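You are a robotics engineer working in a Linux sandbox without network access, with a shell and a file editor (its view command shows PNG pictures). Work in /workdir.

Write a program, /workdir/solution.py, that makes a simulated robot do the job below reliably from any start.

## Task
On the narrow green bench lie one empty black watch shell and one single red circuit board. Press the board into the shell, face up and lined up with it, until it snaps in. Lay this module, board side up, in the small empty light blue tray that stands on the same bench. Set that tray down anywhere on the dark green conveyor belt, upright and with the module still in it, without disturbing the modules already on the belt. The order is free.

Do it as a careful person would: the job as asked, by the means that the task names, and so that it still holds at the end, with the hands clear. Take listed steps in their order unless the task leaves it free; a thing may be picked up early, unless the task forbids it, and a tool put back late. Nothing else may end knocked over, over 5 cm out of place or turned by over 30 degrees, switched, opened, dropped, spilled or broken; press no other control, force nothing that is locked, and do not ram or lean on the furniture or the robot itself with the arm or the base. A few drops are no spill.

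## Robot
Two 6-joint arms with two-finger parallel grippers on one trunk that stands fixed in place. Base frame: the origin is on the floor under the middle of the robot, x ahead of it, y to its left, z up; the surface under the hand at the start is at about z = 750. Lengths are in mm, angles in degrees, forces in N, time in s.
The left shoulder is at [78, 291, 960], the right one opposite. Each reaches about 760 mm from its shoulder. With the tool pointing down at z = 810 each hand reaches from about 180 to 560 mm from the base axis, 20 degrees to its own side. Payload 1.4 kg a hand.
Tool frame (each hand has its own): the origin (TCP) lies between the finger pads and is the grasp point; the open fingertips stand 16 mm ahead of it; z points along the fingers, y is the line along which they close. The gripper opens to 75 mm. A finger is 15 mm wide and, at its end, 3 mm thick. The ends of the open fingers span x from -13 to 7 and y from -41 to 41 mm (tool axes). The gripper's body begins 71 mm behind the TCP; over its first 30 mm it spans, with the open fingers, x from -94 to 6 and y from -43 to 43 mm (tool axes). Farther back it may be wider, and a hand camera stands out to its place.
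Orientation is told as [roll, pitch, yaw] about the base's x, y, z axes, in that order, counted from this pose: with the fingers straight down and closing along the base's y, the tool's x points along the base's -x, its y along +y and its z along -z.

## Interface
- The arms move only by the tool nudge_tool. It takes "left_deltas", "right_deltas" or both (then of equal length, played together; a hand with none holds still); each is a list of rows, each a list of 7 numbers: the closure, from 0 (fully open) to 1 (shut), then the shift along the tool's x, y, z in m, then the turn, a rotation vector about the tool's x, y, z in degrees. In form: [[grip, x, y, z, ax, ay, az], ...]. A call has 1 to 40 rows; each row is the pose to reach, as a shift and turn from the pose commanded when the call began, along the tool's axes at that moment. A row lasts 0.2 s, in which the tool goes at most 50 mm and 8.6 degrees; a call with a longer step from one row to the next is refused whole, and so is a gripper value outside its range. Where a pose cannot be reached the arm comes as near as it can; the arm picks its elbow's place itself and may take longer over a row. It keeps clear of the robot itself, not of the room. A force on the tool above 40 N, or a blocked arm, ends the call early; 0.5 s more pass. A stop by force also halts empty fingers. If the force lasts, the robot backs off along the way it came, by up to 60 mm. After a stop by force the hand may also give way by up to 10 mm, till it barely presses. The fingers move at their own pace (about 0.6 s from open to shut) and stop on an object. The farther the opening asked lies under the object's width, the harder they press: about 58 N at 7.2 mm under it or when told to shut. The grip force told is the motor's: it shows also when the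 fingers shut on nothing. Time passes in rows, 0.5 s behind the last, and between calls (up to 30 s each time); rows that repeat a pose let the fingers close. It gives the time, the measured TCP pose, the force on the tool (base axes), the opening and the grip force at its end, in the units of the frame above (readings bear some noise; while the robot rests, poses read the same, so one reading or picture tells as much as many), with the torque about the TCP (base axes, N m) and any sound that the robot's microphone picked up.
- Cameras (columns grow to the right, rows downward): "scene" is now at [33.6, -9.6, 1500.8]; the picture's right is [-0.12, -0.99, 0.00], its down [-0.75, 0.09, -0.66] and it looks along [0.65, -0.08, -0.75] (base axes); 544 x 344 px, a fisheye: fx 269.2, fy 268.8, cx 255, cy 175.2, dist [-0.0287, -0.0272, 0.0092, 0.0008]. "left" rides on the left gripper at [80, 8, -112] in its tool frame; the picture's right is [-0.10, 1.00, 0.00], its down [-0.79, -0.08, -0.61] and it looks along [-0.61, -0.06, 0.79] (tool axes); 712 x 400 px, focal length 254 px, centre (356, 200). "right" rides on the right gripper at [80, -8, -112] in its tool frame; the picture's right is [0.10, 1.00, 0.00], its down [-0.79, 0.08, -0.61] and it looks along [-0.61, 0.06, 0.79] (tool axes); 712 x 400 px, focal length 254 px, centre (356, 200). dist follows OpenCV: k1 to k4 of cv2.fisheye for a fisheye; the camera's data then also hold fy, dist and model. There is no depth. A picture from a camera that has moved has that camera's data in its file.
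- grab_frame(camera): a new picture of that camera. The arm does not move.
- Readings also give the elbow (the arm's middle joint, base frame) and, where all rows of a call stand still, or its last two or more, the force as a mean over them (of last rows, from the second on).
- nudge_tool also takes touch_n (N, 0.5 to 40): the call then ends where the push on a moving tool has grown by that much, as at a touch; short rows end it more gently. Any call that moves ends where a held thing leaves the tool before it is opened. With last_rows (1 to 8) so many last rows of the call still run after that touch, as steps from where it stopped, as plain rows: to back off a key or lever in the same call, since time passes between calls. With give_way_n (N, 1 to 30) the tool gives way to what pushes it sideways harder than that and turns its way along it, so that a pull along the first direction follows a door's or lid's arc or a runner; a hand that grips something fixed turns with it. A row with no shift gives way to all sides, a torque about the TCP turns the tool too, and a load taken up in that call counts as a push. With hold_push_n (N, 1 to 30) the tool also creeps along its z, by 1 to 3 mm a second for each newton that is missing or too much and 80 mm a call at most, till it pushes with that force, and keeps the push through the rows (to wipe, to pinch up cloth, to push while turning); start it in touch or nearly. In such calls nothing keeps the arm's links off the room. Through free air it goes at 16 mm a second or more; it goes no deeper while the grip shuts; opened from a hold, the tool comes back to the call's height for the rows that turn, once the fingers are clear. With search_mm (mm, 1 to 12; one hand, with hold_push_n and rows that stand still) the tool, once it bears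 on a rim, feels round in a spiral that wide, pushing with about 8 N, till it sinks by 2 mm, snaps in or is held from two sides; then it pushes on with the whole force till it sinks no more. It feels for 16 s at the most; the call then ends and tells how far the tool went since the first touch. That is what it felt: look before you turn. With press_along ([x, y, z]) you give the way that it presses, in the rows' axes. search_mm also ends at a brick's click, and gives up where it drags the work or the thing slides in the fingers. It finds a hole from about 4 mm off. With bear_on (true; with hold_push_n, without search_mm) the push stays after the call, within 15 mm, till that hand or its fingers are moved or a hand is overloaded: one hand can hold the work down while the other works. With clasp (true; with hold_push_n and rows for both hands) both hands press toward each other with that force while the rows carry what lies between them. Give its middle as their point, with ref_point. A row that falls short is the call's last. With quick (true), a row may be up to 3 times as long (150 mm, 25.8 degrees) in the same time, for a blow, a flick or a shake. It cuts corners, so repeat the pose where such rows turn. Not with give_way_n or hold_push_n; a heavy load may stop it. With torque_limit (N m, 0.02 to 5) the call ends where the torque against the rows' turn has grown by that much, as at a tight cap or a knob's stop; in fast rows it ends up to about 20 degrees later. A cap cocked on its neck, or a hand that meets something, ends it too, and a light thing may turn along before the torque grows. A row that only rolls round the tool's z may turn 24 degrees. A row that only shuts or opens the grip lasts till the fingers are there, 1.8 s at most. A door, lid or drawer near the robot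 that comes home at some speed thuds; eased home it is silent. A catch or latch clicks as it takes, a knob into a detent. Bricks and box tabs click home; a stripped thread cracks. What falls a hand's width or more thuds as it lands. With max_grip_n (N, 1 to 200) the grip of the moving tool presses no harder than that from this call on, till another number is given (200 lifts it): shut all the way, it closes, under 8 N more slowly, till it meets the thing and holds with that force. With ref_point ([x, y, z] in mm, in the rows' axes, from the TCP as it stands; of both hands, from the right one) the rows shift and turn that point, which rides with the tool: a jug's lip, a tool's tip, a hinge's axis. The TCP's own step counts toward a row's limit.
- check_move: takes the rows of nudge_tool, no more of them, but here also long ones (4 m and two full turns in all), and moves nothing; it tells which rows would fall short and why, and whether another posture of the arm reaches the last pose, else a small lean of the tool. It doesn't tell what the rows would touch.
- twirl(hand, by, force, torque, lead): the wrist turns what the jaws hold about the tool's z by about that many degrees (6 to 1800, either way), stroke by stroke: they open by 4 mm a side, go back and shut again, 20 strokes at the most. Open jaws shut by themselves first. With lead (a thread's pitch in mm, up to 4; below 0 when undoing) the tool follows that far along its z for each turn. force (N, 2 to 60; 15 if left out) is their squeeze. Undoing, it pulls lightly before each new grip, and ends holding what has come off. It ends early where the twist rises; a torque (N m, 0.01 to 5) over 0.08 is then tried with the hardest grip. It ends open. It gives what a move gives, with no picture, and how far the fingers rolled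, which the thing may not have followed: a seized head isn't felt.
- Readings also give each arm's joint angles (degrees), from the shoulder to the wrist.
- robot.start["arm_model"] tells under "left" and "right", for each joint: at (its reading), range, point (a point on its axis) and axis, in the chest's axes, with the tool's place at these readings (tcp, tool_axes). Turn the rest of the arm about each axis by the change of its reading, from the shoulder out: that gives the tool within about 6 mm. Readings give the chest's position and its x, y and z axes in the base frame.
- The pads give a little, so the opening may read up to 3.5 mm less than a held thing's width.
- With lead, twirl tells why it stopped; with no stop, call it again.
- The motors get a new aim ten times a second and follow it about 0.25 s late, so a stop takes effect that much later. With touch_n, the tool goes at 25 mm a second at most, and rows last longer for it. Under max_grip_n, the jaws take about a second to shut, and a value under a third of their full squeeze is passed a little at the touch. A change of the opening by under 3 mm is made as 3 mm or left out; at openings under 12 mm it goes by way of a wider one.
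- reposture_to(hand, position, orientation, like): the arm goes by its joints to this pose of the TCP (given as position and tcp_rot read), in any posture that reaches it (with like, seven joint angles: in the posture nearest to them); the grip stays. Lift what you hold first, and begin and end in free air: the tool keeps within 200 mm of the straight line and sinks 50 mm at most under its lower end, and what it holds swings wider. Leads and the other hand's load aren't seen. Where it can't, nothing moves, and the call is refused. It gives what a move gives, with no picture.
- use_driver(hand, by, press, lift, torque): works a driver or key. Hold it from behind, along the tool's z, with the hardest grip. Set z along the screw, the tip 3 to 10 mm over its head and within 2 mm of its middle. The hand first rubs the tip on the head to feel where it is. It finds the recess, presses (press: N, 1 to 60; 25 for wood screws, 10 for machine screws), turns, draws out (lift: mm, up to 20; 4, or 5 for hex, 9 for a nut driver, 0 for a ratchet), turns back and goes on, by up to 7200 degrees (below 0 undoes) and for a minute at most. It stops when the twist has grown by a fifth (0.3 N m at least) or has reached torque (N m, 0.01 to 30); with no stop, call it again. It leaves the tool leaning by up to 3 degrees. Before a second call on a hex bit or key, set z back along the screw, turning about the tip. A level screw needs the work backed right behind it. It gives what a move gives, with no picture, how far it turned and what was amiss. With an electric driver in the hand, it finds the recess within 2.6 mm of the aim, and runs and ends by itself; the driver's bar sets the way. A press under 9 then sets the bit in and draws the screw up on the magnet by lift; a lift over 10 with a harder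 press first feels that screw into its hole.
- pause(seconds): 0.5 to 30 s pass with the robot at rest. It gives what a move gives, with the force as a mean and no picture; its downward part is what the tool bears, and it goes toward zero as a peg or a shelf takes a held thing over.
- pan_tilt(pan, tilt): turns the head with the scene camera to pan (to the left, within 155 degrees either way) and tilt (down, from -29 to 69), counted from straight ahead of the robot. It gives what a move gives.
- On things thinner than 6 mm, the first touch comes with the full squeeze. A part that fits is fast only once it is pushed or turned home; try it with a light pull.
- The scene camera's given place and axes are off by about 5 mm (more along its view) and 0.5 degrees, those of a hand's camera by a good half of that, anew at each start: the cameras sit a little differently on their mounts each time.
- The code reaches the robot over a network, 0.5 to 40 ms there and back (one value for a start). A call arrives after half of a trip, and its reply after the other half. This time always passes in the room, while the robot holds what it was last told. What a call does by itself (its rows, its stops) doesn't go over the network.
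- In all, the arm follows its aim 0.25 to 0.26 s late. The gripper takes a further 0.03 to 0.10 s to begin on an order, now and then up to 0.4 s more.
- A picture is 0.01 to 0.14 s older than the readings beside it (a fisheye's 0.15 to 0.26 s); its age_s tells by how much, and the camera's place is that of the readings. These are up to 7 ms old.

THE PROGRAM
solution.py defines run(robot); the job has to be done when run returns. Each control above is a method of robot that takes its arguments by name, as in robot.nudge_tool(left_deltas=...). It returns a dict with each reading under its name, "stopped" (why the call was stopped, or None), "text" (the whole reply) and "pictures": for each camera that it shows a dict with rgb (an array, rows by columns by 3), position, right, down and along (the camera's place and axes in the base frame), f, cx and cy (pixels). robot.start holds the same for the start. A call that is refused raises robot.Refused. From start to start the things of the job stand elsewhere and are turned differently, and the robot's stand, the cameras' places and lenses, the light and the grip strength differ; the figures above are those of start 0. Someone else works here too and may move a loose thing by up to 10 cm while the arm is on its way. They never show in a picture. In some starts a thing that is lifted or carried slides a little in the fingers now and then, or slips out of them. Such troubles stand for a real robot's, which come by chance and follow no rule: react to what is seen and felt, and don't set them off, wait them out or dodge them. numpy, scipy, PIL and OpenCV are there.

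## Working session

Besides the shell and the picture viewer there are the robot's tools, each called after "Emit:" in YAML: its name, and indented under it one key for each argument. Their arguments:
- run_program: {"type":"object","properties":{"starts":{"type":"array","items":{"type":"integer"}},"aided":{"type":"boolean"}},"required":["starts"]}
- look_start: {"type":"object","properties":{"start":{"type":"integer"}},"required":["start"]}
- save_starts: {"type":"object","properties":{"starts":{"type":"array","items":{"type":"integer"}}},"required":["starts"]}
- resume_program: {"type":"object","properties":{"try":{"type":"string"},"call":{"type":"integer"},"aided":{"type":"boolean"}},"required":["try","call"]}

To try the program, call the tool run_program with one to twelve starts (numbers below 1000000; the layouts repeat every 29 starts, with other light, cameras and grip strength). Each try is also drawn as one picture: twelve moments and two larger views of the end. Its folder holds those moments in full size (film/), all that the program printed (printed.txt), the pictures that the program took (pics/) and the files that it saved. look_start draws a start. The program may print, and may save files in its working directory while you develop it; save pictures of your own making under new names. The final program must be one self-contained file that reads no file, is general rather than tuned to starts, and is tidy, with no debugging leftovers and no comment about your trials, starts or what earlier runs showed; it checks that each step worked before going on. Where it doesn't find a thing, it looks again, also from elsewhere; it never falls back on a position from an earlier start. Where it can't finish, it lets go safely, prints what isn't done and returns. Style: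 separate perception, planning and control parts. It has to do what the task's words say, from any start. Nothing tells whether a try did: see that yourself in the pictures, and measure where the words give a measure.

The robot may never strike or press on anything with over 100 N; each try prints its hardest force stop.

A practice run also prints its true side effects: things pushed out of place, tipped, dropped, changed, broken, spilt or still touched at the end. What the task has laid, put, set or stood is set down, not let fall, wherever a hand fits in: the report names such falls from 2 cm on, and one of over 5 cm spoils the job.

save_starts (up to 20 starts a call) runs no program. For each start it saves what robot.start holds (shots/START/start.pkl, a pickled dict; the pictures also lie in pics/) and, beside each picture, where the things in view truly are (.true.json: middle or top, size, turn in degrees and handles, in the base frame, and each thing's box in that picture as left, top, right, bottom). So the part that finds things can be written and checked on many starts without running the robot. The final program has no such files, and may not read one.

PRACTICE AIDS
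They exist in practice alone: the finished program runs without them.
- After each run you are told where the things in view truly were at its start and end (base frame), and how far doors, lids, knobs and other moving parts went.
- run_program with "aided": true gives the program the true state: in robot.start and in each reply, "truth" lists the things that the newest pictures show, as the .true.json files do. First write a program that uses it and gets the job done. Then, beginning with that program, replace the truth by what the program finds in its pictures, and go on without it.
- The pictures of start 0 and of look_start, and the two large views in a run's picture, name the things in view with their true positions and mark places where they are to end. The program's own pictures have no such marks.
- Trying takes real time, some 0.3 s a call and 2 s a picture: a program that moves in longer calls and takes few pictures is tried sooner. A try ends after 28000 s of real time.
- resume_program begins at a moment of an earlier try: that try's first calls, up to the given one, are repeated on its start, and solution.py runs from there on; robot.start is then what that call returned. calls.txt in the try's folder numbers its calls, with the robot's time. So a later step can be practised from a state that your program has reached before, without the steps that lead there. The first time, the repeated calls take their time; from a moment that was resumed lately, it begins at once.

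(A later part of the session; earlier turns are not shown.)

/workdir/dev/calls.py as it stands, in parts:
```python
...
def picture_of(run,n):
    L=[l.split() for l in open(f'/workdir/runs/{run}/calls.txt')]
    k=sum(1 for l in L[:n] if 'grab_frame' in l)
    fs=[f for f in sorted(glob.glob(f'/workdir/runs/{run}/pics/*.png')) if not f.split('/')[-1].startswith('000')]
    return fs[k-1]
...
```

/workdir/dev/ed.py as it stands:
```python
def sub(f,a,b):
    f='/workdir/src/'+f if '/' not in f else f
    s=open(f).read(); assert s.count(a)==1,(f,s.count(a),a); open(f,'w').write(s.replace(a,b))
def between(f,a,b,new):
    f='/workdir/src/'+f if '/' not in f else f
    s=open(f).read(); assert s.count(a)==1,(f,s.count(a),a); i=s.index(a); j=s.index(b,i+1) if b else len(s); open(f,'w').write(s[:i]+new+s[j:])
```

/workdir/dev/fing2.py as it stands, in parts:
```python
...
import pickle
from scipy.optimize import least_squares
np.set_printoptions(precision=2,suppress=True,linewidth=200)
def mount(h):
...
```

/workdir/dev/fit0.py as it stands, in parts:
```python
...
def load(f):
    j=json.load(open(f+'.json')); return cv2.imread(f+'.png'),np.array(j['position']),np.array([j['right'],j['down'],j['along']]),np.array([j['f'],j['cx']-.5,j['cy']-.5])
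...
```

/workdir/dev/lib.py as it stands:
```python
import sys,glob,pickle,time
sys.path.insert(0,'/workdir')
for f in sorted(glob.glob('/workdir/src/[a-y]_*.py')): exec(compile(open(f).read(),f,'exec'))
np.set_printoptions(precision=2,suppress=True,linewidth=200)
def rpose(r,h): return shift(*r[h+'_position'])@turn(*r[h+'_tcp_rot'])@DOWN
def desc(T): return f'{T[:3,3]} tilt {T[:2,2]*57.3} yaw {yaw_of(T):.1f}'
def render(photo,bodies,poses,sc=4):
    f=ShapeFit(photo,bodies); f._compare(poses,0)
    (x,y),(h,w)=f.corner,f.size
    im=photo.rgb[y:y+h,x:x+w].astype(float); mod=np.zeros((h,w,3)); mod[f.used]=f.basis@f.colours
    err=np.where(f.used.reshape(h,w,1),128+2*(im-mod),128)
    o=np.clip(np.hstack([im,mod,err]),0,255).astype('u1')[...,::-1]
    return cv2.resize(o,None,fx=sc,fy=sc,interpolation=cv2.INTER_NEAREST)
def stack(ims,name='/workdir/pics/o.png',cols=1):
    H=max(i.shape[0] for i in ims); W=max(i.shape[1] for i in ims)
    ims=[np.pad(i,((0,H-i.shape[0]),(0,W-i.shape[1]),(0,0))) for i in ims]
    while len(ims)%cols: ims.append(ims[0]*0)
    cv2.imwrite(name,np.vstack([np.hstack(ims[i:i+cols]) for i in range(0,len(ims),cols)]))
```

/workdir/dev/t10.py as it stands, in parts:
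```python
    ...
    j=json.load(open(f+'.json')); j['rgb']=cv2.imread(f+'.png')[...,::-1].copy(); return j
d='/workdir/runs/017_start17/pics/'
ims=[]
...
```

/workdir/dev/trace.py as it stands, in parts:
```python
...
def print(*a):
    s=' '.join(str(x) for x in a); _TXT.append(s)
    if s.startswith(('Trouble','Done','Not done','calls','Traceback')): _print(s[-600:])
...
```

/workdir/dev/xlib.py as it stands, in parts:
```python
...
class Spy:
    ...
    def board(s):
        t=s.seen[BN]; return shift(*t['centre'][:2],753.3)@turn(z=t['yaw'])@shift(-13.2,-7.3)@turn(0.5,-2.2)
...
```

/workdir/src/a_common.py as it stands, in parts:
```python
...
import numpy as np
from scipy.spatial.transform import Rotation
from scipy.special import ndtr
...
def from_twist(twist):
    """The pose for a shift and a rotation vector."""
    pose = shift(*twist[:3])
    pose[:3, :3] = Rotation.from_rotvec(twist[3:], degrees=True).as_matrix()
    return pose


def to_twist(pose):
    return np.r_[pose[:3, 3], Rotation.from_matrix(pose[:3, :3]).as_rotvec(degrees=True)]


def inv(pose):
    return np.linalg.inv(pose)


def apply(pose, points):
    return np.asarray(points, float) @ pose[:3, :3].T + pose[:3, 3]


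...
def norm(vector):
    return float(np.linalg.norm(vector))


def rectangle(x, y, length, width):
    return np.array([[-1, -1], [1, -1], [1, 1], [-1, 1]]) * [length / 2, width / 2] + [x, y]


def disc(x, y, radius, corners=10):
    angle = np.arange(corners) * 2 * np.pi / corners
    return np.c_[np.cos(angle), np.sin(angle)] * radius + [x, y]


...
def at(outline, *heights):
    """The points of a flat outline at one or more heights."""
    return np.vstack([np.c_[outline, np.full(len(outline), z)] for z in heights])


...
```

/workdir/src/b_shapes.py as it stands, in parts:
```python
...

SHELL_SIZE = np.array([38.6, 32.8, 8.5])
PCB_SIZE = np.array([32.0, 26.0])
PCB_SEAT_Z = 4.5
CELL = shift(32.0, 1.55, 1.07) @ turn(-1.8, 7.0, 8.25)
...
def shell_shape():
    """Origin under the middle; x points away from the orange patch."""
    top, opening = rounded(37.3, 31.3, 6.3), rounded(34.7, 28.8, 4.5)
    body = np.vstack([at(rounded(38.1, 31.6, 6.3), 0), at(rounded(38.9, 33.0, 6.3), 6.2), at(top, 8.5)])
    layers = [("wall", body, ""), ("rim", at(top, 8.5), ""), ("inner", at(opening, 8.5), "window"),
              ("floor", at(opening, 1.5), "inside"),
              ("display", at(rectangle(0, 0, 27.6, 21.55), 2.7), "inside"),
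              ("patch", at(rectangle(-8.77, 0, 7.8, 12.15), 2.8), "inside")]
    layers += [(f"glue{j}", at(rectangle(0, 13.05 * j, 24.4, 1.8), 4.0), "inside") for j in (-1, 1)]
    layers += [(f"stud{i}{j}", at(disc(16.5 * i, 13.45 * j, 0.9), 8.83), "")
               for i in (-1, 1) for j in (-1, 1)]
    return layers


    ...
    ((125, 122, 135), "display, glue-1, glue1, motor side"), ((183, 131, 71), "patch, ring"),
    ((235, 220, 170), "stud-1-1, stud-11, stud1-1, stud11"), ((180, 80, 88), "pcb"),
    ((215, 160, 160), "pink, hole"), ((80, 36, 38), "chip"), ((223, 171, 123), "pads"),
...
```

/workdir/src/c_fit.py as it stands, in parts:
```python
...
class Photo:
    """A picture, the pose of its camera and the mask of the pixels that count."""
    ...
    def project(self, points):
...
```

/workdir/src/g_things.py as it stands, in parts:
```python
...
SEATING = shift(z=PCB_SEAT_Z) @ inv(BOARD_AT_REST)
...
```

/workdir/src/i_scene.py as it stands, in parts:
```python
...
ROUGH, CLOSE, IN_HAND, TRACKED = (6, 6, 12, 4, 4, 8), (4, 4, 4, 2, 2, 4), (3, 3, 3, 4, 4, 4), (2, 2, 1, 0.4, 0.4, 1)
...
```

View /workdir/pics/o.png

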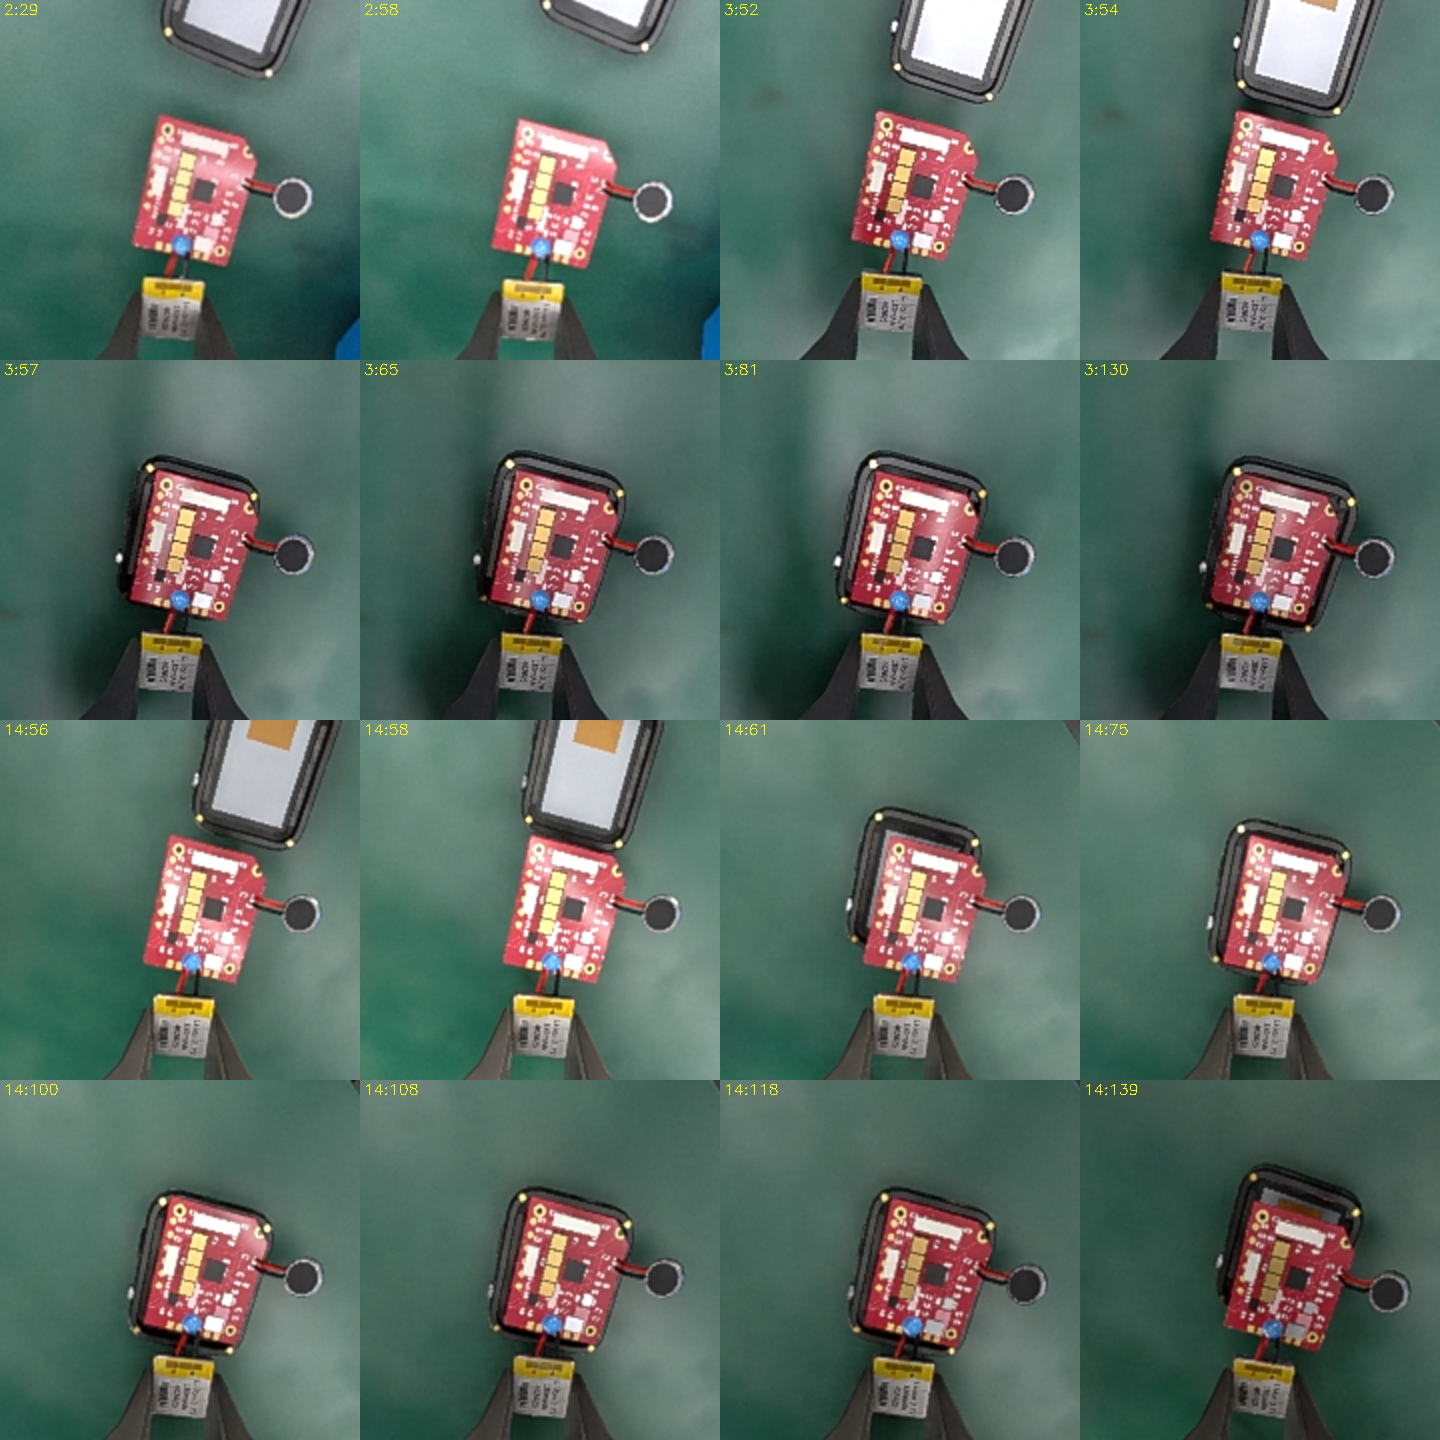

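```bash
cd /workdir && python3 - <<'E'
exec(open('/workdir/dev/ed.py').read())
sub('a_common.py','from scipy.spatial','from scipy.optimize import least_squares\nfrom scipy.spatial')
sub('b_shapes.py','PCB_SIZE = np.array([32.0, 26.0])\n','STUDS = at(rectangle(0, 0, 33.0, 26.9), 8.83)\n')
sub('b_shapes.py','SHELL_SIZE = np.array([38.6, 32.8, 8.5])\n','')
sub('b_shapes.py','''    layers += [(f"stud{i}{j}", at(disc(16.5 * i, 13.45 * j, 0.9), 8.83), "")
               for i in (-1, 1) for j in (-1, 1)]
''','''    layers += [(f"stud{index}", at(disc(x, y, 0.9), z), "") for index, (x, y, z) in enumerate(STUDS)]
''')
sub('b_shapes.py','stud-1-1, stud-11, stud1-1, stud11','stud0, stud1, stud2, stud3')
s=open('/workdir/src/d_search.py').read()
s+='''

def stud_pixels(photo, shell, reach=7):
    """The brass studs on the corners of the shell's rim that show near where they should: {index: pixel}."""
    brass = cv2.GaussianBlur(photo.rgb.astype(np.float32) @ np.float32([1.0, 0.3, -0.6]), (0, 0), 0.7)
    spots = cv2.morphologyEx(brass, cv2.MORPH_TOPHAT, cv2.getStructuringElement(cv2.MORPH_ELLIPSE, (7, 7)))
    rows, columns = np.indices(spots.shape)
    found = {}
    for index, (column, row) in enumerate(photo.project(apply(shell, STUDS))):
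        near = spots * (photo.free & (np.hypot(columns - column, rows - row) <= reach))
        row, column = np.unravel_index(near.argmax(), near.shape)
        peak = np.hypot(columns - column, rows - row) <= 3
        weights = np.maximum(spots[peak] - 0.45 * near.max(), 0)
        if near.max() > 22 and photo.free[peak][weights > 0].mean() > 0.7:
            found[index] = weights @ np.c_[columns[peak], rows[peak]] / weights.sum()
    return found


def fit_studs(photo, shell, anchor, doubt):
    """The pose of the shell by its studs, held near an anchor: (pose, number of studs that agree)."""
    found = stud_pixels(photo, shell)
    while found:
        studs, pixels = STUDS[list(found)], np.array(list(found.values()))

        def errors(twist):
            return np.r_[(photo.project(apply(anchor @ from_twist(twist), studs)) - pixels).ravel() / 0.25,
                         twist / doubt]

        fit = least_squares(errors, np.zeros(6))
        if fit.cost < 14:
            return anchor @ from_twist(fit.x), len(found)
        strays = pixels - photo.project(apply(shell, studs))
        del found[list(found)[np.linalg.norm(strays - np.median(strays, axis=0), axis=1).argmax()]]
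    return shell, 0
'''
open('/workdir/src/d_search.py','w').write(s)
E
cat > dev/t12.py <<'E'
exec(open('/workdir/dev/lib.py').read())
from dev.calls import picture_of
run=sys.argv[1]; LOG=pickle.load(open(f'/workdir/runs/{run}/log.pkl','rb'))
def photo(e):
    pose,f,c,fr=pickle.loads(e[2]); rgb=cv2.imread(picture_of(run,e[0]))[...,::-1].copy()
    return Photo(rgb,pose,f,c,None,np.unpackbits(fr)[:400*712].reshape(400,712)>0)
ims=[];board=None;anchor=None
for e in LOG[:int(sys.argv[2])]:
    n,name,_,guess,res,doubt=e
    if name=='board': board=res
    if name!='shell' or board is None: continue
    ph=photo(e)
    if doubt!=TRACKED:
        cur,k=fit_studs(ph,res,res,(3,3,4,2,2,3)); anchor=cur
        print('view',n,k,to_twist(inv(res)@cur),desc(cur)); continue
    st=stud_pixels(ph,cur)
    cur,k=fit_studs(ph,cur,anchor,(2,2,2,1,1,2))
    r=[round(norm(ph.project(apply(cur,STUDS[i]))-p),1) for i,p in st.items()]
    print(n,k,'new',to_twist(inv(cur)@board@inv(SEATING)),'old',to_twist(inv(res)@board@inv(SEATING))[:3],'anch',to_twist(inv(anchor)@cur).round(1),r)
E
export OMP_NUM_THREADS=1; python3 dev/t12.py 019_start14 110;  python3 dev/t12.py 019_start3 100
```

```text
view 56 3 [-0.06 -0.1   0.42 -0.05  0.27  0.03] [313.37 -83.11 753.21] tilt [ 3.95 -0.05] yaw 30.1
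view 58 4 [ 0.17  0.71 -0.99  4.87 -0.42  0.35] [312.56 -82.28 752.66] tilt [ 6.17 -4.83] yaw 30.2
61 3 new [ 2.11  4.12 19.56 -4.67  0.21 -0.24] old [ 1.97  1.02 21.29] anch [ 1.1 -2.5 -0.1 -0.2 -0.8 -0.3] [0.3, 0.2, 0.2]
63 3 new [ 1.69  4.22 18.2  -5.31  0.18 -0.71] old [ 1.48  1.19 22.74] anch [ 0.6 -2.5  0.8 -0.1 -0.4 -0.2] [0.1, 0.1, 0.1]
65 3 new [-0.12  3.39 15.35 -5.99  1.12 -0.88] old [-0.25  0.59 20.71] anch [ 0.9 -2.8  0.7 -0.1 -0.4  0.1] [0.2, 0.2, 0.2]
67 3 new [ 0.38  2.25 13.17 -5.83  1.39 -0.71] old [ 0.32 -0.02 21.95] anch [ 1.  -2.6  0.4 -0.2 -0.8 -0.1] [0.3, 0.2, 0.2]
69 3 new [ 0.51  2.25 11.03 -5.45  1.35 -0.38] old [ 0.41 -0.12 22.55] anch [ 1.2 -2.4  1.  -0.1 -0.5 -0. ] [0.2, 0.2, 0.1]
71 3 new [ 1.61  2.2   7.78 -5.61  1.67 -0.32] old [ 1.72  0.14 19.67] anch [ 1.1 -3.5  0.9 -0.2 -0.8 -0.3] [0.2, 0.2, 0.2]
73 3 new [ 0.29  1.66  6.29 -5.97  2.09 -0.66] old [ 0.33 -0.14 18.31] anch [ 1.7 -3.1  1.  -0.2 -0.7 -0.2] [0.2, 0.2, 0.2]
75 3 new [ 0.26  1.79  6.11 -5.94  2.08 -0.93] old [ 0.23  0.1  17.83] anch [ 1.7 -3.1  1.  -0.1 -0.5 -0.2] [0.2, 0.1, 0.1]
77 3 new [ 0.24  1.78  6.19 -6.11  2.49 -0.94] old [ 0.27  0.13 17.86] anch [ 1.8 -2.9  1.  -0.1 -0.4 -0.1] [0.2, 0.1, 0.1]
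79 3 new [ 0.29  1.65  6.43 -5.89  3.06 -0.45] old [ 0.38  0.03 18.29] anch [ 1.7 -2.7  0.9 -0.2 -0.7 -0.3] [0.3, 0.2, 0.2]
81 3 new [ 0.25  1.64  6.55 -6.2   3.53 -0.45] old [ 0.36  0.1  18.49] anch [ 1.7 -3.3  1.  -0.2 -0.7 -0.4] [0.3, 0.2, 0.2]
83 3 new [ 0.25  1.63  6.53 -6.27  3.77 -0.56] old [ 0.32  0.14 18.59] anch [ 1.6 -3.5  1.4 -0.2 -0.7 -0.3] [0.3, 0.2, 0.2]
85 3 new [ 0.2   1.69  6.69 -6.37  4.07 -0.72] old [ 0.32  0.23 18.69] anch [ 1.5 -3.4  1.3 -0.2 -0.6 -0.3] [0.2, 0.2, 0.2]
87 3 new [ 0.12  1.71  6.96 -6.52  4.73 -0.84] old [ 0.25  0.26 18.92] anch [ 1.5 -3.5  1.5 -0.1 -0.5 -0.3] [0.2, 0.2, 0.1]
89 3 new [ 0.08  1.69  7.34 -6.41  5.37 -0.8 ] old [ 0.2   0.22 19.11] anch [ 2.3 -3.8  1.1 -0.2 -0.6 -0.5] [0.3, 0.2, 0.2]
91 3 new [ 0.07  1.66  7.69 -6.05  6.05 -0.6 ] old [ 0.25  0.17 20.04] anch [ 1.7 -3.4  1.3 -0.2 -0.5 -0.3] [0.2, 0.2, 0.2]
93 3 new [ 0.05  1.68  7.95 -6.16  6.42 -0.6 ] old [ 0.35  0.19 20.15] anch [ 1.6 -3.5  1.1 -0.2 -0.4 -0.3] [0.3, 0.2, 0.2]
95 3 new [-0.01  1.8   8.21 -5.17  8.39 -0.89] old [ 0.4   0.34 20.91] anch [ 1.3 -3.9  1.8 -0.3 -0.4 -0.3] [0.3, 0.2, 0.2]
100 3 new [-2.48  1.25  7.16 -1.2   2.23 -0.9 ] old [-1.84 -0.13 15.34] anch [ 1.4 -4.3 -0.4 -1.5 -0.2 -0.1] [0.2, 0.4, 0.4]
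102 3 new [-2.72  1.31  7.39 -1.72  2.55 -1.32] old [-1.92 -0.   13.31] anch [ 2.4 -4.4 -0.6 -1.5 -0.2  0.1] [0.2, 0.5, 0.4]
104 2 new [-2.02  1.29  5.4  -3.71  2.6  -1.33] old [-1.1   0.33 12.26] anch [ 2.8 -4.   1.2  0.1  0.  -0.3] [0.0, 0.0]
106 3 new [-1.66  1.41  6.18 -3.39  3.44 -1.69] old [-0.69  0.35 11.27] anch [ 2.9 -4.4  0.  -0.1 -0.6  0.1] [0.2, 0.1, 0.2]
108 3 new [-1.61  1.36  6.37 -2.75  4.28 -1.11] old [-0.53  0.27 10.85] anch [ 3.1 -4.3 -0.2 -0.3 -0.9 -0.2] [0.3, 0.2, 0.3]
110 3 new [-1.63  1.31  6.63 -2.85  5.22 -1.16] old [-0.6   0.19 11.3 ] anch [ 3.2 -4.3  0.  -0.3 -0.9 -0.2] [0.3, 0.2, 0.3]
112 3 new [-1.65  1.34  6.72 -2.41  5.46 -1.09] old [-0.63  0.19 11.53] anch [ 3.8 -4.2  0.  -0.2 -0.7 -0.3] [0.2, 0.2, 0.2]
114 3 new [-1.62  1.32  6.83 -2.25  6.02 -1.27] old [-0.62  0.19 11.5 ] anch [ 3.9 -4.2 -0.1 -0.2 -0.7 -0.2] [0.2, 0.2, 0.2]
116 3 new [-1.7   1.5   6.81 -1.03  8.19 -1.51] old [-1.63  1.49  7.72] anch [ 3.8 -3.9  0.  -0.3 -0.8 -0.3] [0.3, 0.2, 0.2]
118 3 new [-1.7   1.36  7.33 -0.6   9.34 -1.07] old [-1.66  1.41  7.63] anch [ 4.1 -3.9  0.2 -0.4 -0.9 -0.5] [0.3, 0.2, 0.3]
120 3 new [-1.73  1.4   7.65 -0.19  9.71 -0.99] old [-1.68  1.39  7.76] anch [ 4.1 -3.8 -0.4 -0.5 -1.  -0.4] [0.4, 0.3, 0.3]
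122 3 new [-1.6   1.18  7.7   0.19  9.6  -0.35] old [-1.51  1.21  7.68] anch [ 4.4 -4.9 -0.2 -0.4 -0.8 -0.7] [0.3, 0.2, 0.3]
124 3 new [-1.62  1.21  7.82  0.16  9.85 -0.49] old [-1.51  1.26  7.67] anch [ 4.5 -4.9 -0.5 -0.5 -1.  -0.8] [0.4, 0.3, 0.3]
126 3 new [-1.64  1.23  7.9   0.28 10.69 -0.48] old [-1.55  1.24  7.87] anch [ 4.7 -5.1 -0.2 -0.5 -1.1 -1. ] [0.4, 0.3, 0.3]
128 3 new [-1.66  1.25  8.15  0.03 10.92 -0.61] old [-1.57  1.24  8.05] anch [ 5.  -5.  -0.3 -0.5 -1.1 -1.1] [0.4, 0.3, 0.3]
130 3 new [-1.63  1.26  8.12 -0.19 10.95 -0.77] old [-1.57  1.23  8.2 ] anch [ 5.1 -4.9 -0.4 -0.5 -1.1 -1.4] [0.4, 0.3, 0.3]
132 3 new [-1.6   1.3   7.83 -0.43 11.02 -0.95] old [-1.6   1.27  8.26] anch [ 5.3 -5.   0.  -0.3 -0.9 -1.6] [0.3, 0.2, 0.2]
134 3 new [-1.12  1.14  8.3  -0.28 12.36 -1.15] old [-1.04  1.09  8.34] anch [ 5.5 -5.3 -0.3 -0.3 -0.7 -1.7] [0.3, 0.2, 0.2]
139 1 new [-0.04  1.67 14.9  -7.02  0.11 -3.79] old [-1.34 -1.32 17.11] anch [ 2.6 -6.5  0.5  0.3  0.1  1.3] [8.1, 0.1]
141 2 new [ 1.45  3.65 12.46 -7.2  -0.64  0.85] old [-1.15 -1.65 16.49] anch [ 1.9 -8.2 -0.4  0.3  0.4 -4.1] [0.1, 0.1, 2.0]
143 3 new [ 3.71  4.81 10.74 -6.27  0.58  0.28] old [ 0.32 -0.58 16.85] anch [ 2.4 -8.2 -1.5 -0.3 -1.  -3.1] [0.3, 0.3, 0.2]
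145 3 new [ 2.94  4.59  7.8  -5.64  1.16  1.11] old [-0.75 -0.52 15.25] anch [ 2.2 -7.7 -1.8 -0.6 -0.9 -3.1] [0.4, 0.3, 0.3]
147 3 new [ 4.5   4.82  5.15 -5.75  1.28  1.18] old [ 0.62  0.63 13.43] anch [ 2.4 -8.  -1.8 -0.5 -1.  -3.2] [0.4, 0.3, 0.3]
149 3 new [ 4.49  4.84  5.23 -5.68  1.46  1.39] old [ 0.4   1.22 13.92] anch [ 2.4 -8.  -1.8 -0.5 -1.1 -3.2] [0.4, 0.3, 0.3]
151 2 new [ 5.09  4.75  3.92 -7.06  0.46  0.99] old [ 0.07  1.46 14.56] anch [ 1.7 -8.3 -0.4  0.5  0.3 -3.1] [1.4, 0.1, 0.1]
153 2 new [ 5.12  4.7   3.83 -7.22  0.43  0.9 ] old [-0.34  1.72 15.46] anch [ 1.8 -8.4 -0.2  0.5  0.3 -3.1] [1.4, 0.1, 0.1]
155 2 new [ 5.07  4.66  4.02 -7.43  0.91  0.83] old [-0.73  1.93 16.39] anch [ 2.  -9.  -0.1  0.5  0.3 -3.4] [1.3, 0.1, 0.1]
157 2 new [ 5.11  4.65  3.76 -7.64  1.13  0.49] old [-1.46  2.7  18.07] anch [ 2.  -8.7  0.3  0.5  0.3 -3.5] [1.5, 0.1, 0.1]
159 2 new [ 5.11  4.59  3.88 -8.06  1.28  0.18] old [-1.75  2.92 18.68] anch [ 2.2 -9.5  0.3  0.5  0.3 -3.7] [1.3, 0.1, 0.1]
view 52 2 [-0.08  0.02  1.18  0.06 -0.09 -0.35] [ 407.22 -272.84  743.58] tilt [2.8  0.13] yaw 88.4
view 54 3 [-0.15 -0.06  0.83 -0.11  0.04  0.08] [ 406.64 -272.7   743.13] tilt [2.47 0.3 ] yaw 88.8
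57 2 new [-2.08  1.47 13.67  0.47  0.01 -0.01] old [-1.44  1.28 16.47] anch [ 2.  -0.7  0.2  0.   0.1  0. ] [0.0, 0.0]
59 2 new [-1.75  1.78  8.98  0.68  0.07 -0.1 ] old [-1.48  1.1  12.86] anch [ 2.4 -1.1  0.2  0.   0.1  0. ] [0.0, 0.0]
61 3 new [ 0.07  1.71  6.01  1.39  0.5  -0.23] old [-0.53  0.67 11.5 ] anch [ 1.6 -1.2  0.9 -0.5 -0.5  0. ] [0.1, 0.1, 0.1]
63 3 new [ 0.06  1.67  5.99  1.32  0.52 -0.2 ] old [-0.69  0.4  12.81] anch [ 1.6 -1.2  0.8 -0.4 -0.5 -0.1] [0.1, 0.1, 0.1]
65 3 new [ 0.09  1.66  5.66  1.92  0.92 -0.37] old [-0.94 -0.17 14.95] anch [ 1.8 -1.3  0.9 -0.4 -0.7  0. ] [0.1, 0.1, 0.1]
67 3 new [ 0.08  1.53  5.74  1.83  1.11 -0.39] old [-1.18 -0.36 16.12] anch [ 1.9 -1.2  0.7 -0.3 -0.8  0.1] [0.2, 0.2, 0.2]
69 3 new [ 0.11  1.56  5.81  2.46  0.9  -0.09] old [-1.18 -0.35 15.95] anch [ 2.1 -1.1  0.5 -0.3 -0.4 -0.1] [0.1, 0.1, 0.1]
71 3 new [0.15 1.35 5.65 3.1  1.44 0.26] old [-0.97 -0.04 15.97] anch [ 2.1 -0.8  0.6 -0.4 -0.7  0.2] [0.1, 0.1, 0.1]
73 3 new [0.2  1.28 5.63 3.92 1.77 0.78] old [-0.72  0.89 14.48] anch [ 2.  -0.4  0.5 -0.4 -0.7  0. ] [0.1, 0.1, 0.1]
75 3 new [0.15 1.38 5.43 5.56 3.48 1.01] old [-0.6   0.9  13.12] anch [ 1.2 -0.9  0.6 -0.8 -0.9 -0.2] [0.2, 0.2, 0.2]
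77 3 new [0.08 1.39 5.52 5.45 3.8  0.61] old [-0.52  0.96 11.59] anch [ 1.1 -1.   0.6 -0.6 -0.9 -0.3] [0.2, 0.1, 0.1]
79 3 new [0.07 1.3  5.78 5.57 3.83 0.32] old [-0.24  1.04  9.4 ] anch [ 1.5 -1.1  0.2 -0.3 -0.8 -0.2] [0.2, 0.2, 0.2]
81 3 new [0.13 1.44 5.38 5.65 3.87 0.44] old [-0.01  1.1   7.36] anch [ 1.2 -1.4  0.8 -0.6 -0.7 -0.6] [0.2, 0.1, 0.1]
83 3 new [0.05 1.63 5.35 5.57 4.12 0.25] old [-0.08  1.18  7.32] anch [ 0.6 -2.2  1.  -0.7 -0.7 -0.8] [0.2, 0.2, 0.1]
85 3 new [0.01 1.16 5.89 5.2  4.61 0.22] old [-0.03  0.98  7.24] anch [ 0.2 -2.2  0.7 -0.4 -0.9 -0.7] [0.2, 0.2, 0.1]
87 3 new [0.06 1.14 5.94 5.01 4.51 0.4 ] old [0.01 0.89 7.36] anch [-0.1 -2.7  0.7 -0.3 -0.8 -0.9] [0.2, 0.1, 0.1]
89 3 new [0.02 1.   6.22 4.73 4.72 0.35] old [0.03 0.82 7.44] anch [ 0.  -2.9  0.6 -0.3 -0.6 -0.9] [0.1, 0.1, 0.1]
91 3 new [0.04 1.01 6.09 4.51 5.14 0.11] old [-0.02  0.79  7.63] anch [-0.6 -3.   0.9 -0.3 -0.9 -1.1] [0.2, 0.1, 0.1]
96 3 new [ 0.05  0.32 12.23  3.36  0.74  0.77] old [-0.32  0.29 14.18] anch [-0.9 -2.3  1.6 -0.5 -0.4 -1.5] [0.1, 0.2, 0.1]
98 3 new [-0.49  1.01  9.11  3.95  0.93  0.54] old [-0.77  0.79 10.91] anch [-0.6 -2.7  1.3 -0.6 -0.6 -1.6] [0.2, 0.2, 0.2]
100 2 new [-0.56  0.58  8.87  3.11  0.42  0.51] old [-0.71  0.55  9.5 ] anch [-0.4 -2.3  0.1  0.2 -0.  -1.5] [0.0, 0.0]
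102 3 new [-0.22  0.88  6.91  3.66  0.73 -0.22] old [-0.47  0.6   8.6 ] anch [ 0.6 -3.3  1.3 -0.3 -0.7 -1.3] [0.1, 0.1, 0.1]
104 2 new [ 0.26 -0.87  8.05  2.53 -0.15 -0.15] old [ 0.12 -1.02  8.54] anch [ 0.5 -2.5  0.4  0.2  0.  -1.4] [0.0, 0.0]
106 1 new [-0.78 -0.68  8.03  3.17 -0.09 -1.3 ] old [-0.38 -0.02  7.84] anch [ 0.1 -1.4 -0.4  0.  -0.   0.4] [0.0]
108 3 new [-0.49  1.15  5.11  4.37  0.62  0.11] old [-0.54  0.93  6.09] anch [-0.2 -2.3  0.8 -0.4 -0.6 -1.4] [0.1, 0.1, 0.1]
110 3 new [-0.43  1.15  4.93  4.46  0.33  0.13] old [-0.45  0.99  5.36] anch [-0.4 -2.6  0.7 -0.4 -0.5 -1.4] [0.1, 0.1, 0.1]
112 2 new [-0.34  1.25  4.48  4.12 -0.04 -0.26] old [-0.43  1.02  5.17] anch [-0.4 -3.   1.1  0.1 -0.1 -1. ] [0.1, 0.0]
114 3 new [-0.49  1.19  4.78  5.3   0.82  0.18] old [-0.44  1.07  4.89] anch [-0.2 -3.1  0.6 -0.8 -0.7 -1.4] [0.2, 0.2, 0.2]
116 2 new [-0.39  1.16  4.53  4.85  0.66 -0.33] old [-0.47  1.07  4.74] anch [-0.5 -3.1  0.9  0.1 -0.1 -1. ] [0.1, 0.0]
120 3 new [-1.28  1.88 16.12  1.18  0.19  0.49] old [-1.37  2.02 15.79] anch [-0.4 -3.2  0.2 -0.1 -0.6 -1.7] [0.1, 0.1, 0.1]
122 2 new [ 0.01 -1.02 13.03  0.44 -0.47 -0.01] old [-0.4  -1.49 15.14] anch [-0.8 -2.8 -0.3  0.2 -0.1 -1.6] [0.0, 0.0]
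124 2 new [-0.08  0.33  8.77  0.9  -0.31 -0.14] old [-0.2   0.28  9.01] anch [-1.2 -2.6  0.   0.3 -0.  -1.8] [0.0, 0.0]
126 1 new [-0.88 -0.16  6.68  1.38 -0.43 -2.55] old [-0.29  0.5   6.95] anch [-0.  -2.2 -0.5  0.1 -0.   0.6] [0.0]
128 3 new [ 0.35  0.07  1.7   1.22 -0.48 -0.4 ] old [ 0.2  -0.07  2.86] anch [-0.3 -3.1  1.5  0.5 -0.3 -1.5] [0.1, 0.1, 0.0]
130 3 new [ 0.31 -0.12  1.3   1.02 -0.19 -0.59] old [ 0.4  -0.03  0.95] anch [-0.4 -3.1  1.5  0.9 -0.5 -1.5] [0.1, 0.2, 0.1]
```

```bash
cd /workdir && cat > dev/t13.py <<'E'
exec(open('/workdir/dev/lib.py').read())
from dev.calls import picture_of
def photo(run,e):
    pose,f,c,fr=pickle.loads(e[2]); rgb=cv2.imread(picture_of(run,e[0]))[...,::-1].copy()
    return Photo(rgb,pose,f,c,None,np.unpackbits(fr)[:400*712].reshape(400,712)>0)
ims=[]
for run,ns in (('019_start3',(57,59,100,104,106,122,126,130)),('019_start14',(58,61,75,104)),('019_start23',(59,63,67,71)),('017_start17',(42,50,70,76))):
    LOG=pickle.load(open(f'/workdir/runs/{run}/log.pkl','rb'))
    for e in LOG:
        if e[1]=='shell' and e[0] in ns:
            ph=photo(run,e); st=stud_pixels(ph,e[4]); c=ph.project(apply(e[4],[0,0,8])).astype(int)
            x0,y0=c[0]-45,max(c[1]-48,0)
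            im=ph.rgb[...,::-1].copy(); im[~ph.free]=im[~ph.free]*0.6+[60,0,0]
            im=cv2.resize(im[y0:y0+96,x0:x0+90],None,fx=3,fy=3,interpolation=cv2.INTER_NEAREST)
            for p in st.values(): cv2.circle(im,tuple(((p-[x0,y0]+.5)*3).astype(int)),12,(0,255,0),1)
            cv2.putText(im,str(e[0]),(3,14),0,.5,(0,255,255)); ims.append(im)
stack(ims,cols=5)
data=[]
for run in ('019_start3','019_start14','019_start23','017_start17','016_start17'):
    LOG=pickle.load(open(f'/workdir/runs/{run}/log.pkl','rb'))
    for e in LOG:
        if e[1] in('shell','module') and e[5] in (ROUGH,CLOSE):
            ph=photo(run,e); st=stud_pixels(ph,e[4],4)
            if len(st)==4:
                cur,k=fit_studs(ph,e[4],e[4],(5,5,8,8,8,5)); data.append((ph,e[4],st))
                print(run,e[0],e[1],k,to_twist(inv(e[4])@cur).round(1),[round(norm(ph.project(apply(cur,STUDS[i]))-p),1) for i,p in st.items()])
E
export OMP_NUM_THREADS=1; python3 dev/t13.py | head -60
```

```text
019_start3 17 shell 3 [-0.3  0.5  1.3  0.3  1.5 -0.3] [0.4, 0.0, 0.0, 0.0]
019_start3 19 shell 4 [-0.4  0.9  1.9  0.5  2.2 -0.7] [0.2, 0.1, 0.2, 0.2]
019_start3 21 shell 4 [-0.2  1.2  1.6  1.1 -0.9  0.1] [0.1, 0.1, 0.1, 0.1]
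019_start3 136 module 4 [-0.3  0.2 -1.5  0.7  0.9  0.9] [0.1, 0.1, 0.1, 0.1]
019_start3 156 module 4 [-0.2 -0.1 -0.1 -0.5  1.2  0.7] [0.0, 0.1, 0.1, 0.1]
019_start3 158 module 4 [-0.1 -0.1 -0.4 -1.3  0.4  0.6] [0.0, 0.1, 0.1, 0.1]
019_start3 160 module 4 [ 0.   0.  -0.5 -1.4 -0.2  0.9] [0.0, 0.1, 0.1, 0.0]
019_start3 162 module 4 [ 0.1  0.1 -0.8 -0.6 -0.5  0.8] [0.1, 0.2, 0.1, 0.0]
019_start14 22 shell 3 [ 0.   4.  -4.1  7.1 -9.4 -3.6] [0.0, 8.7, 0.1, 0.1]
019_start14 58 shell 4 [ 0.4  1.1 -0.5  8.2 -2.1  0.1] [0.3, 0.1, 0.1, 0.3]
019_start23 17 shell 4 [-0.3  0.9  1.7  0.6  0.7 -0.2] [0.0, 0.1, 0.0, 0.0]
019_start23 19 shell 4 [-0.3  1.9  3.2  1.8 -0.6  0.7] [0.3, 0.3, 0.2, 0.2]
019_start23 21 shell 4 [-0.1  0.3 -0.1  1.2  0.6 -0.1] [0.1, 0.1, 0.1, 0.1]
019_start23 23 shell 4 [-0.2  0.8  1.2  0.4 -0.4  0.4] [0.3, 0.4, 0.3, 0.2]
019_start23 52 shell 4 [ 0.  -0.1  0.4 -0.8  0.1  0.1] [0.0, 0.0, 0.0, 0.0]
019_start23 54 shell 4 [ 0.   0.6 -0.5  2.5  2.1  0.6] [0.8, 0.7, 0.1, 0.7]
019_start23 77 module 4 [ 0.7  0.5 -3.2 -0.3 -1.   0.4] [0.1, 0.1, 0.1, 0.1]
019_start23 97 module 4 [-0.1 -0.1 -0.7 -1.9  0.5  0.3] [0.1, 0.1, 0.0, 0.1]
019_start23 99 module 4 [-0.2 -0.1 -0.3 -0.9  0.6 -0. ] [0.1, 0.1, 0.1, 0.0]
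019_start23 101 module 4 [-0.1 -0.1 -0.6 -0.8  0.4 -0. ] [0.2, 0.3, 0.2, 0.1]
019_start23 103 module 4 [-0.3 -0.2 -0.2 -1.   0.8 -0.1] [0.3, 0.5, 0.4, 0.2]
017_start17 82 module 3 [ 0.2  0.  -1.7 -0.1  0.8  0.2] [1.0, 0.0, 0.0, 0.0]
017_start17 111 module 4 [ 0.3 -0.1 -1.2 -0.3 -0.4 -0.3] [0.0, 0.0, 0.0, 0.0]
017_start17 113 module 4 [ 0.1  0.  -0.9  0.3  0.1 -0.3] [0.0, 0.0, 0.1, 0.1]
017_start17 115 module 4 [ 0.1 -0.  -0.8  0.5  0.3 -0.3] [0.2, 0.1, 0.1, 0.2]
017_start17 117 module 4 [ 0.  -0.1 -0.6 -0.4  0.3 -0.3] [0.1, 0.1, 0.0, 0.0]
016_start17 57 module 3 [-0.4  0.3 -0.5  1.9  1.4  0.2] [1.1, 0.0, 0.0, 0.0]
016_start17 86 module 4 [-0.  -0.1 -0.6 -0.4  0.4 -0.1] [0.0, 0.0, 0.0, 0.0]
016_start17 88 module 4 [ 0.  -0.  -0.8 -0.   0.5 -0.1] [0.0, 0.0, 0.0, 0.0]
016_start17 90 module 4 [ 0.  -0.1 -0.7 -0.6  0.3 -0.2] [0.0, 0.0, 0.0, 0.0]
016_start17 92 module 4 [-0.2  0.1 -0.4  0.2  0.8 -0. ] [0.1, 0.2, 0.2, 0.1]
016_start17 120 module 4 [-0.1  0.  -0.8  0.6  0.9 -0.1] [0.0, 0.0, 0.1, 0.1]
016_start17 122 module 4 [ 0.  -0.  -0.9  0.2  0.8 -0.2] [0.1, 0.0, 0.0, 0.1]
016_start17 124 module 4 [ 0.  -0.1 -0.6 -0.4  0.6 -0.1] [0.1, 0.1, 0.1, 0.1]
016_start17 126 module 4 [-0.1  0.1 -0.3  0.4  0.5 -0.1] [0.1, 0.1, 0.1, 0.1]
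016_start17 153 module 4 [-0.  -0.  -0.7 -0.1  0.5 -0.1] [0.1, 0.0, 0.0, 0.0]
016_start17 155 module 4 [-0.1 -0.1 -0.8 -0.1  0.7 -0.2] [0.1, 0.1, 0.0, 0.1]
016_start17 157 module 4 [ 0.   0.  -0.8  0.3  0.6 -0.1] [0.0, 0.1, 0.1, 0.0]
016_start17 159 module 4 [-0.2  0.  -0.4 -0.4  1.3  0. ] [0.1, 0.2, 0.3, 0.1]
016_start17 186 module 4 [-0.1  0.1 -0.9  1.1  1.4  0. ] [0.1, 0.0, 0.0, 0.1]
016_start17 188 module 4 [ 0.  -0.1 -0.7 -0.2  0.3 -0.2] [0.1, 0.1, 0.1, 0.0]
016_start17 190 module 4 [-0.1 -0.  -0.6 -0.4  0.8 -0.1] [0.1, 0.1, 0.1, 0.0]
016_start17 192 module 4 [-0.1 -0.1 -0.5 -0.5  0.6 -0.1] [0.0, 0.0, 0.1, 0.0]
016_start17 219 module 4 [-0.  -0.1 -0.7 -0.4  0.7 -0.1] [0.0, 0.0, 0.0, 0.0]
016_start17 221 module 4 [-0.   0.1 -0.7  0.8  0.6 -0.2] [0.0, 0.0, 0.0, 0.0]
016_start17 223 module 4 [-0.  -0.  -0.5 -0.2  0.1 -0.2] [0.0, 0.0, 0.0, 0.0]
016_start17 225 module 4 [ 0.  -0.  -0.7  0.   0.4 -0.2] [0.0, 0.0, 0.0, 0.0]
016_start17 252 module 4 [-0.2 -0.  -0.5  0.4  1.4 -0.2] [0.1, 0.1, 0.0, 0.0]
016_start17 254 module 4 [-0.  -0.  -0.7 -0.2  0.5 -0.2] [0.1, 0.1, 0.0, 0.1]
016_start17 256 module 4 [-0.1  0.  -0.6  0.2  0.7 -0.2] [0.0, 0.1, 0.1, 0.0]
016_start17 258 module 4 [ 0.   0.  -0.5  0.1  0.1 -0.1] [0.1, 0.1, 0.0, 0.1]
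016_start17 273 module 4 [-0.  -0.1 -0.6 -0.7  0.4 -0.3] [0.1, 0.1, 0.1, 0.1]
016_start17 275 module 4 [-0.  -0.  -0.7  0.4  0.6 -0.1] [0.1, 0.1, 0.1, 0.1]
016_start17 277 module 4 [-0.1 -0.  -0.2 -0.   0.3 -0.1] [0.0, 0.0, 0.0, 0.0]
016_start17 279 module 4 [-0.   0.  -0.6 -0.3  0.5 -0. ] [0.0, 0.1, 0.1, 0.0]
016_start17 306 module 4 [ 0.1 -0.1 -1.1 -0.4  0.6 -0.2] [0.1, 0.1, 0.1, 0.1]
016_start17 308 module 4 [ 0.1  0.  -1.2  0.3  0.4 -0.2] [0.1, 0.1, 0.0, 0.0]
016_start17 310 module 4 [ 0.   0.  -0.8  0.5  0.6 -0. ] [0.1, 0.1, 0.1, 0.1]
016_start17 312 module 4 [-0.2  0.1 -0.5  0.4  1.1 -0.1] [0.1, 0.1, 0.1, 0.1]
016_start17 339 module 4 [ 0.  -0.  -1.   0.2  0.6 -0.2] [0.0, 0.0, 0.0, 0.0]
```

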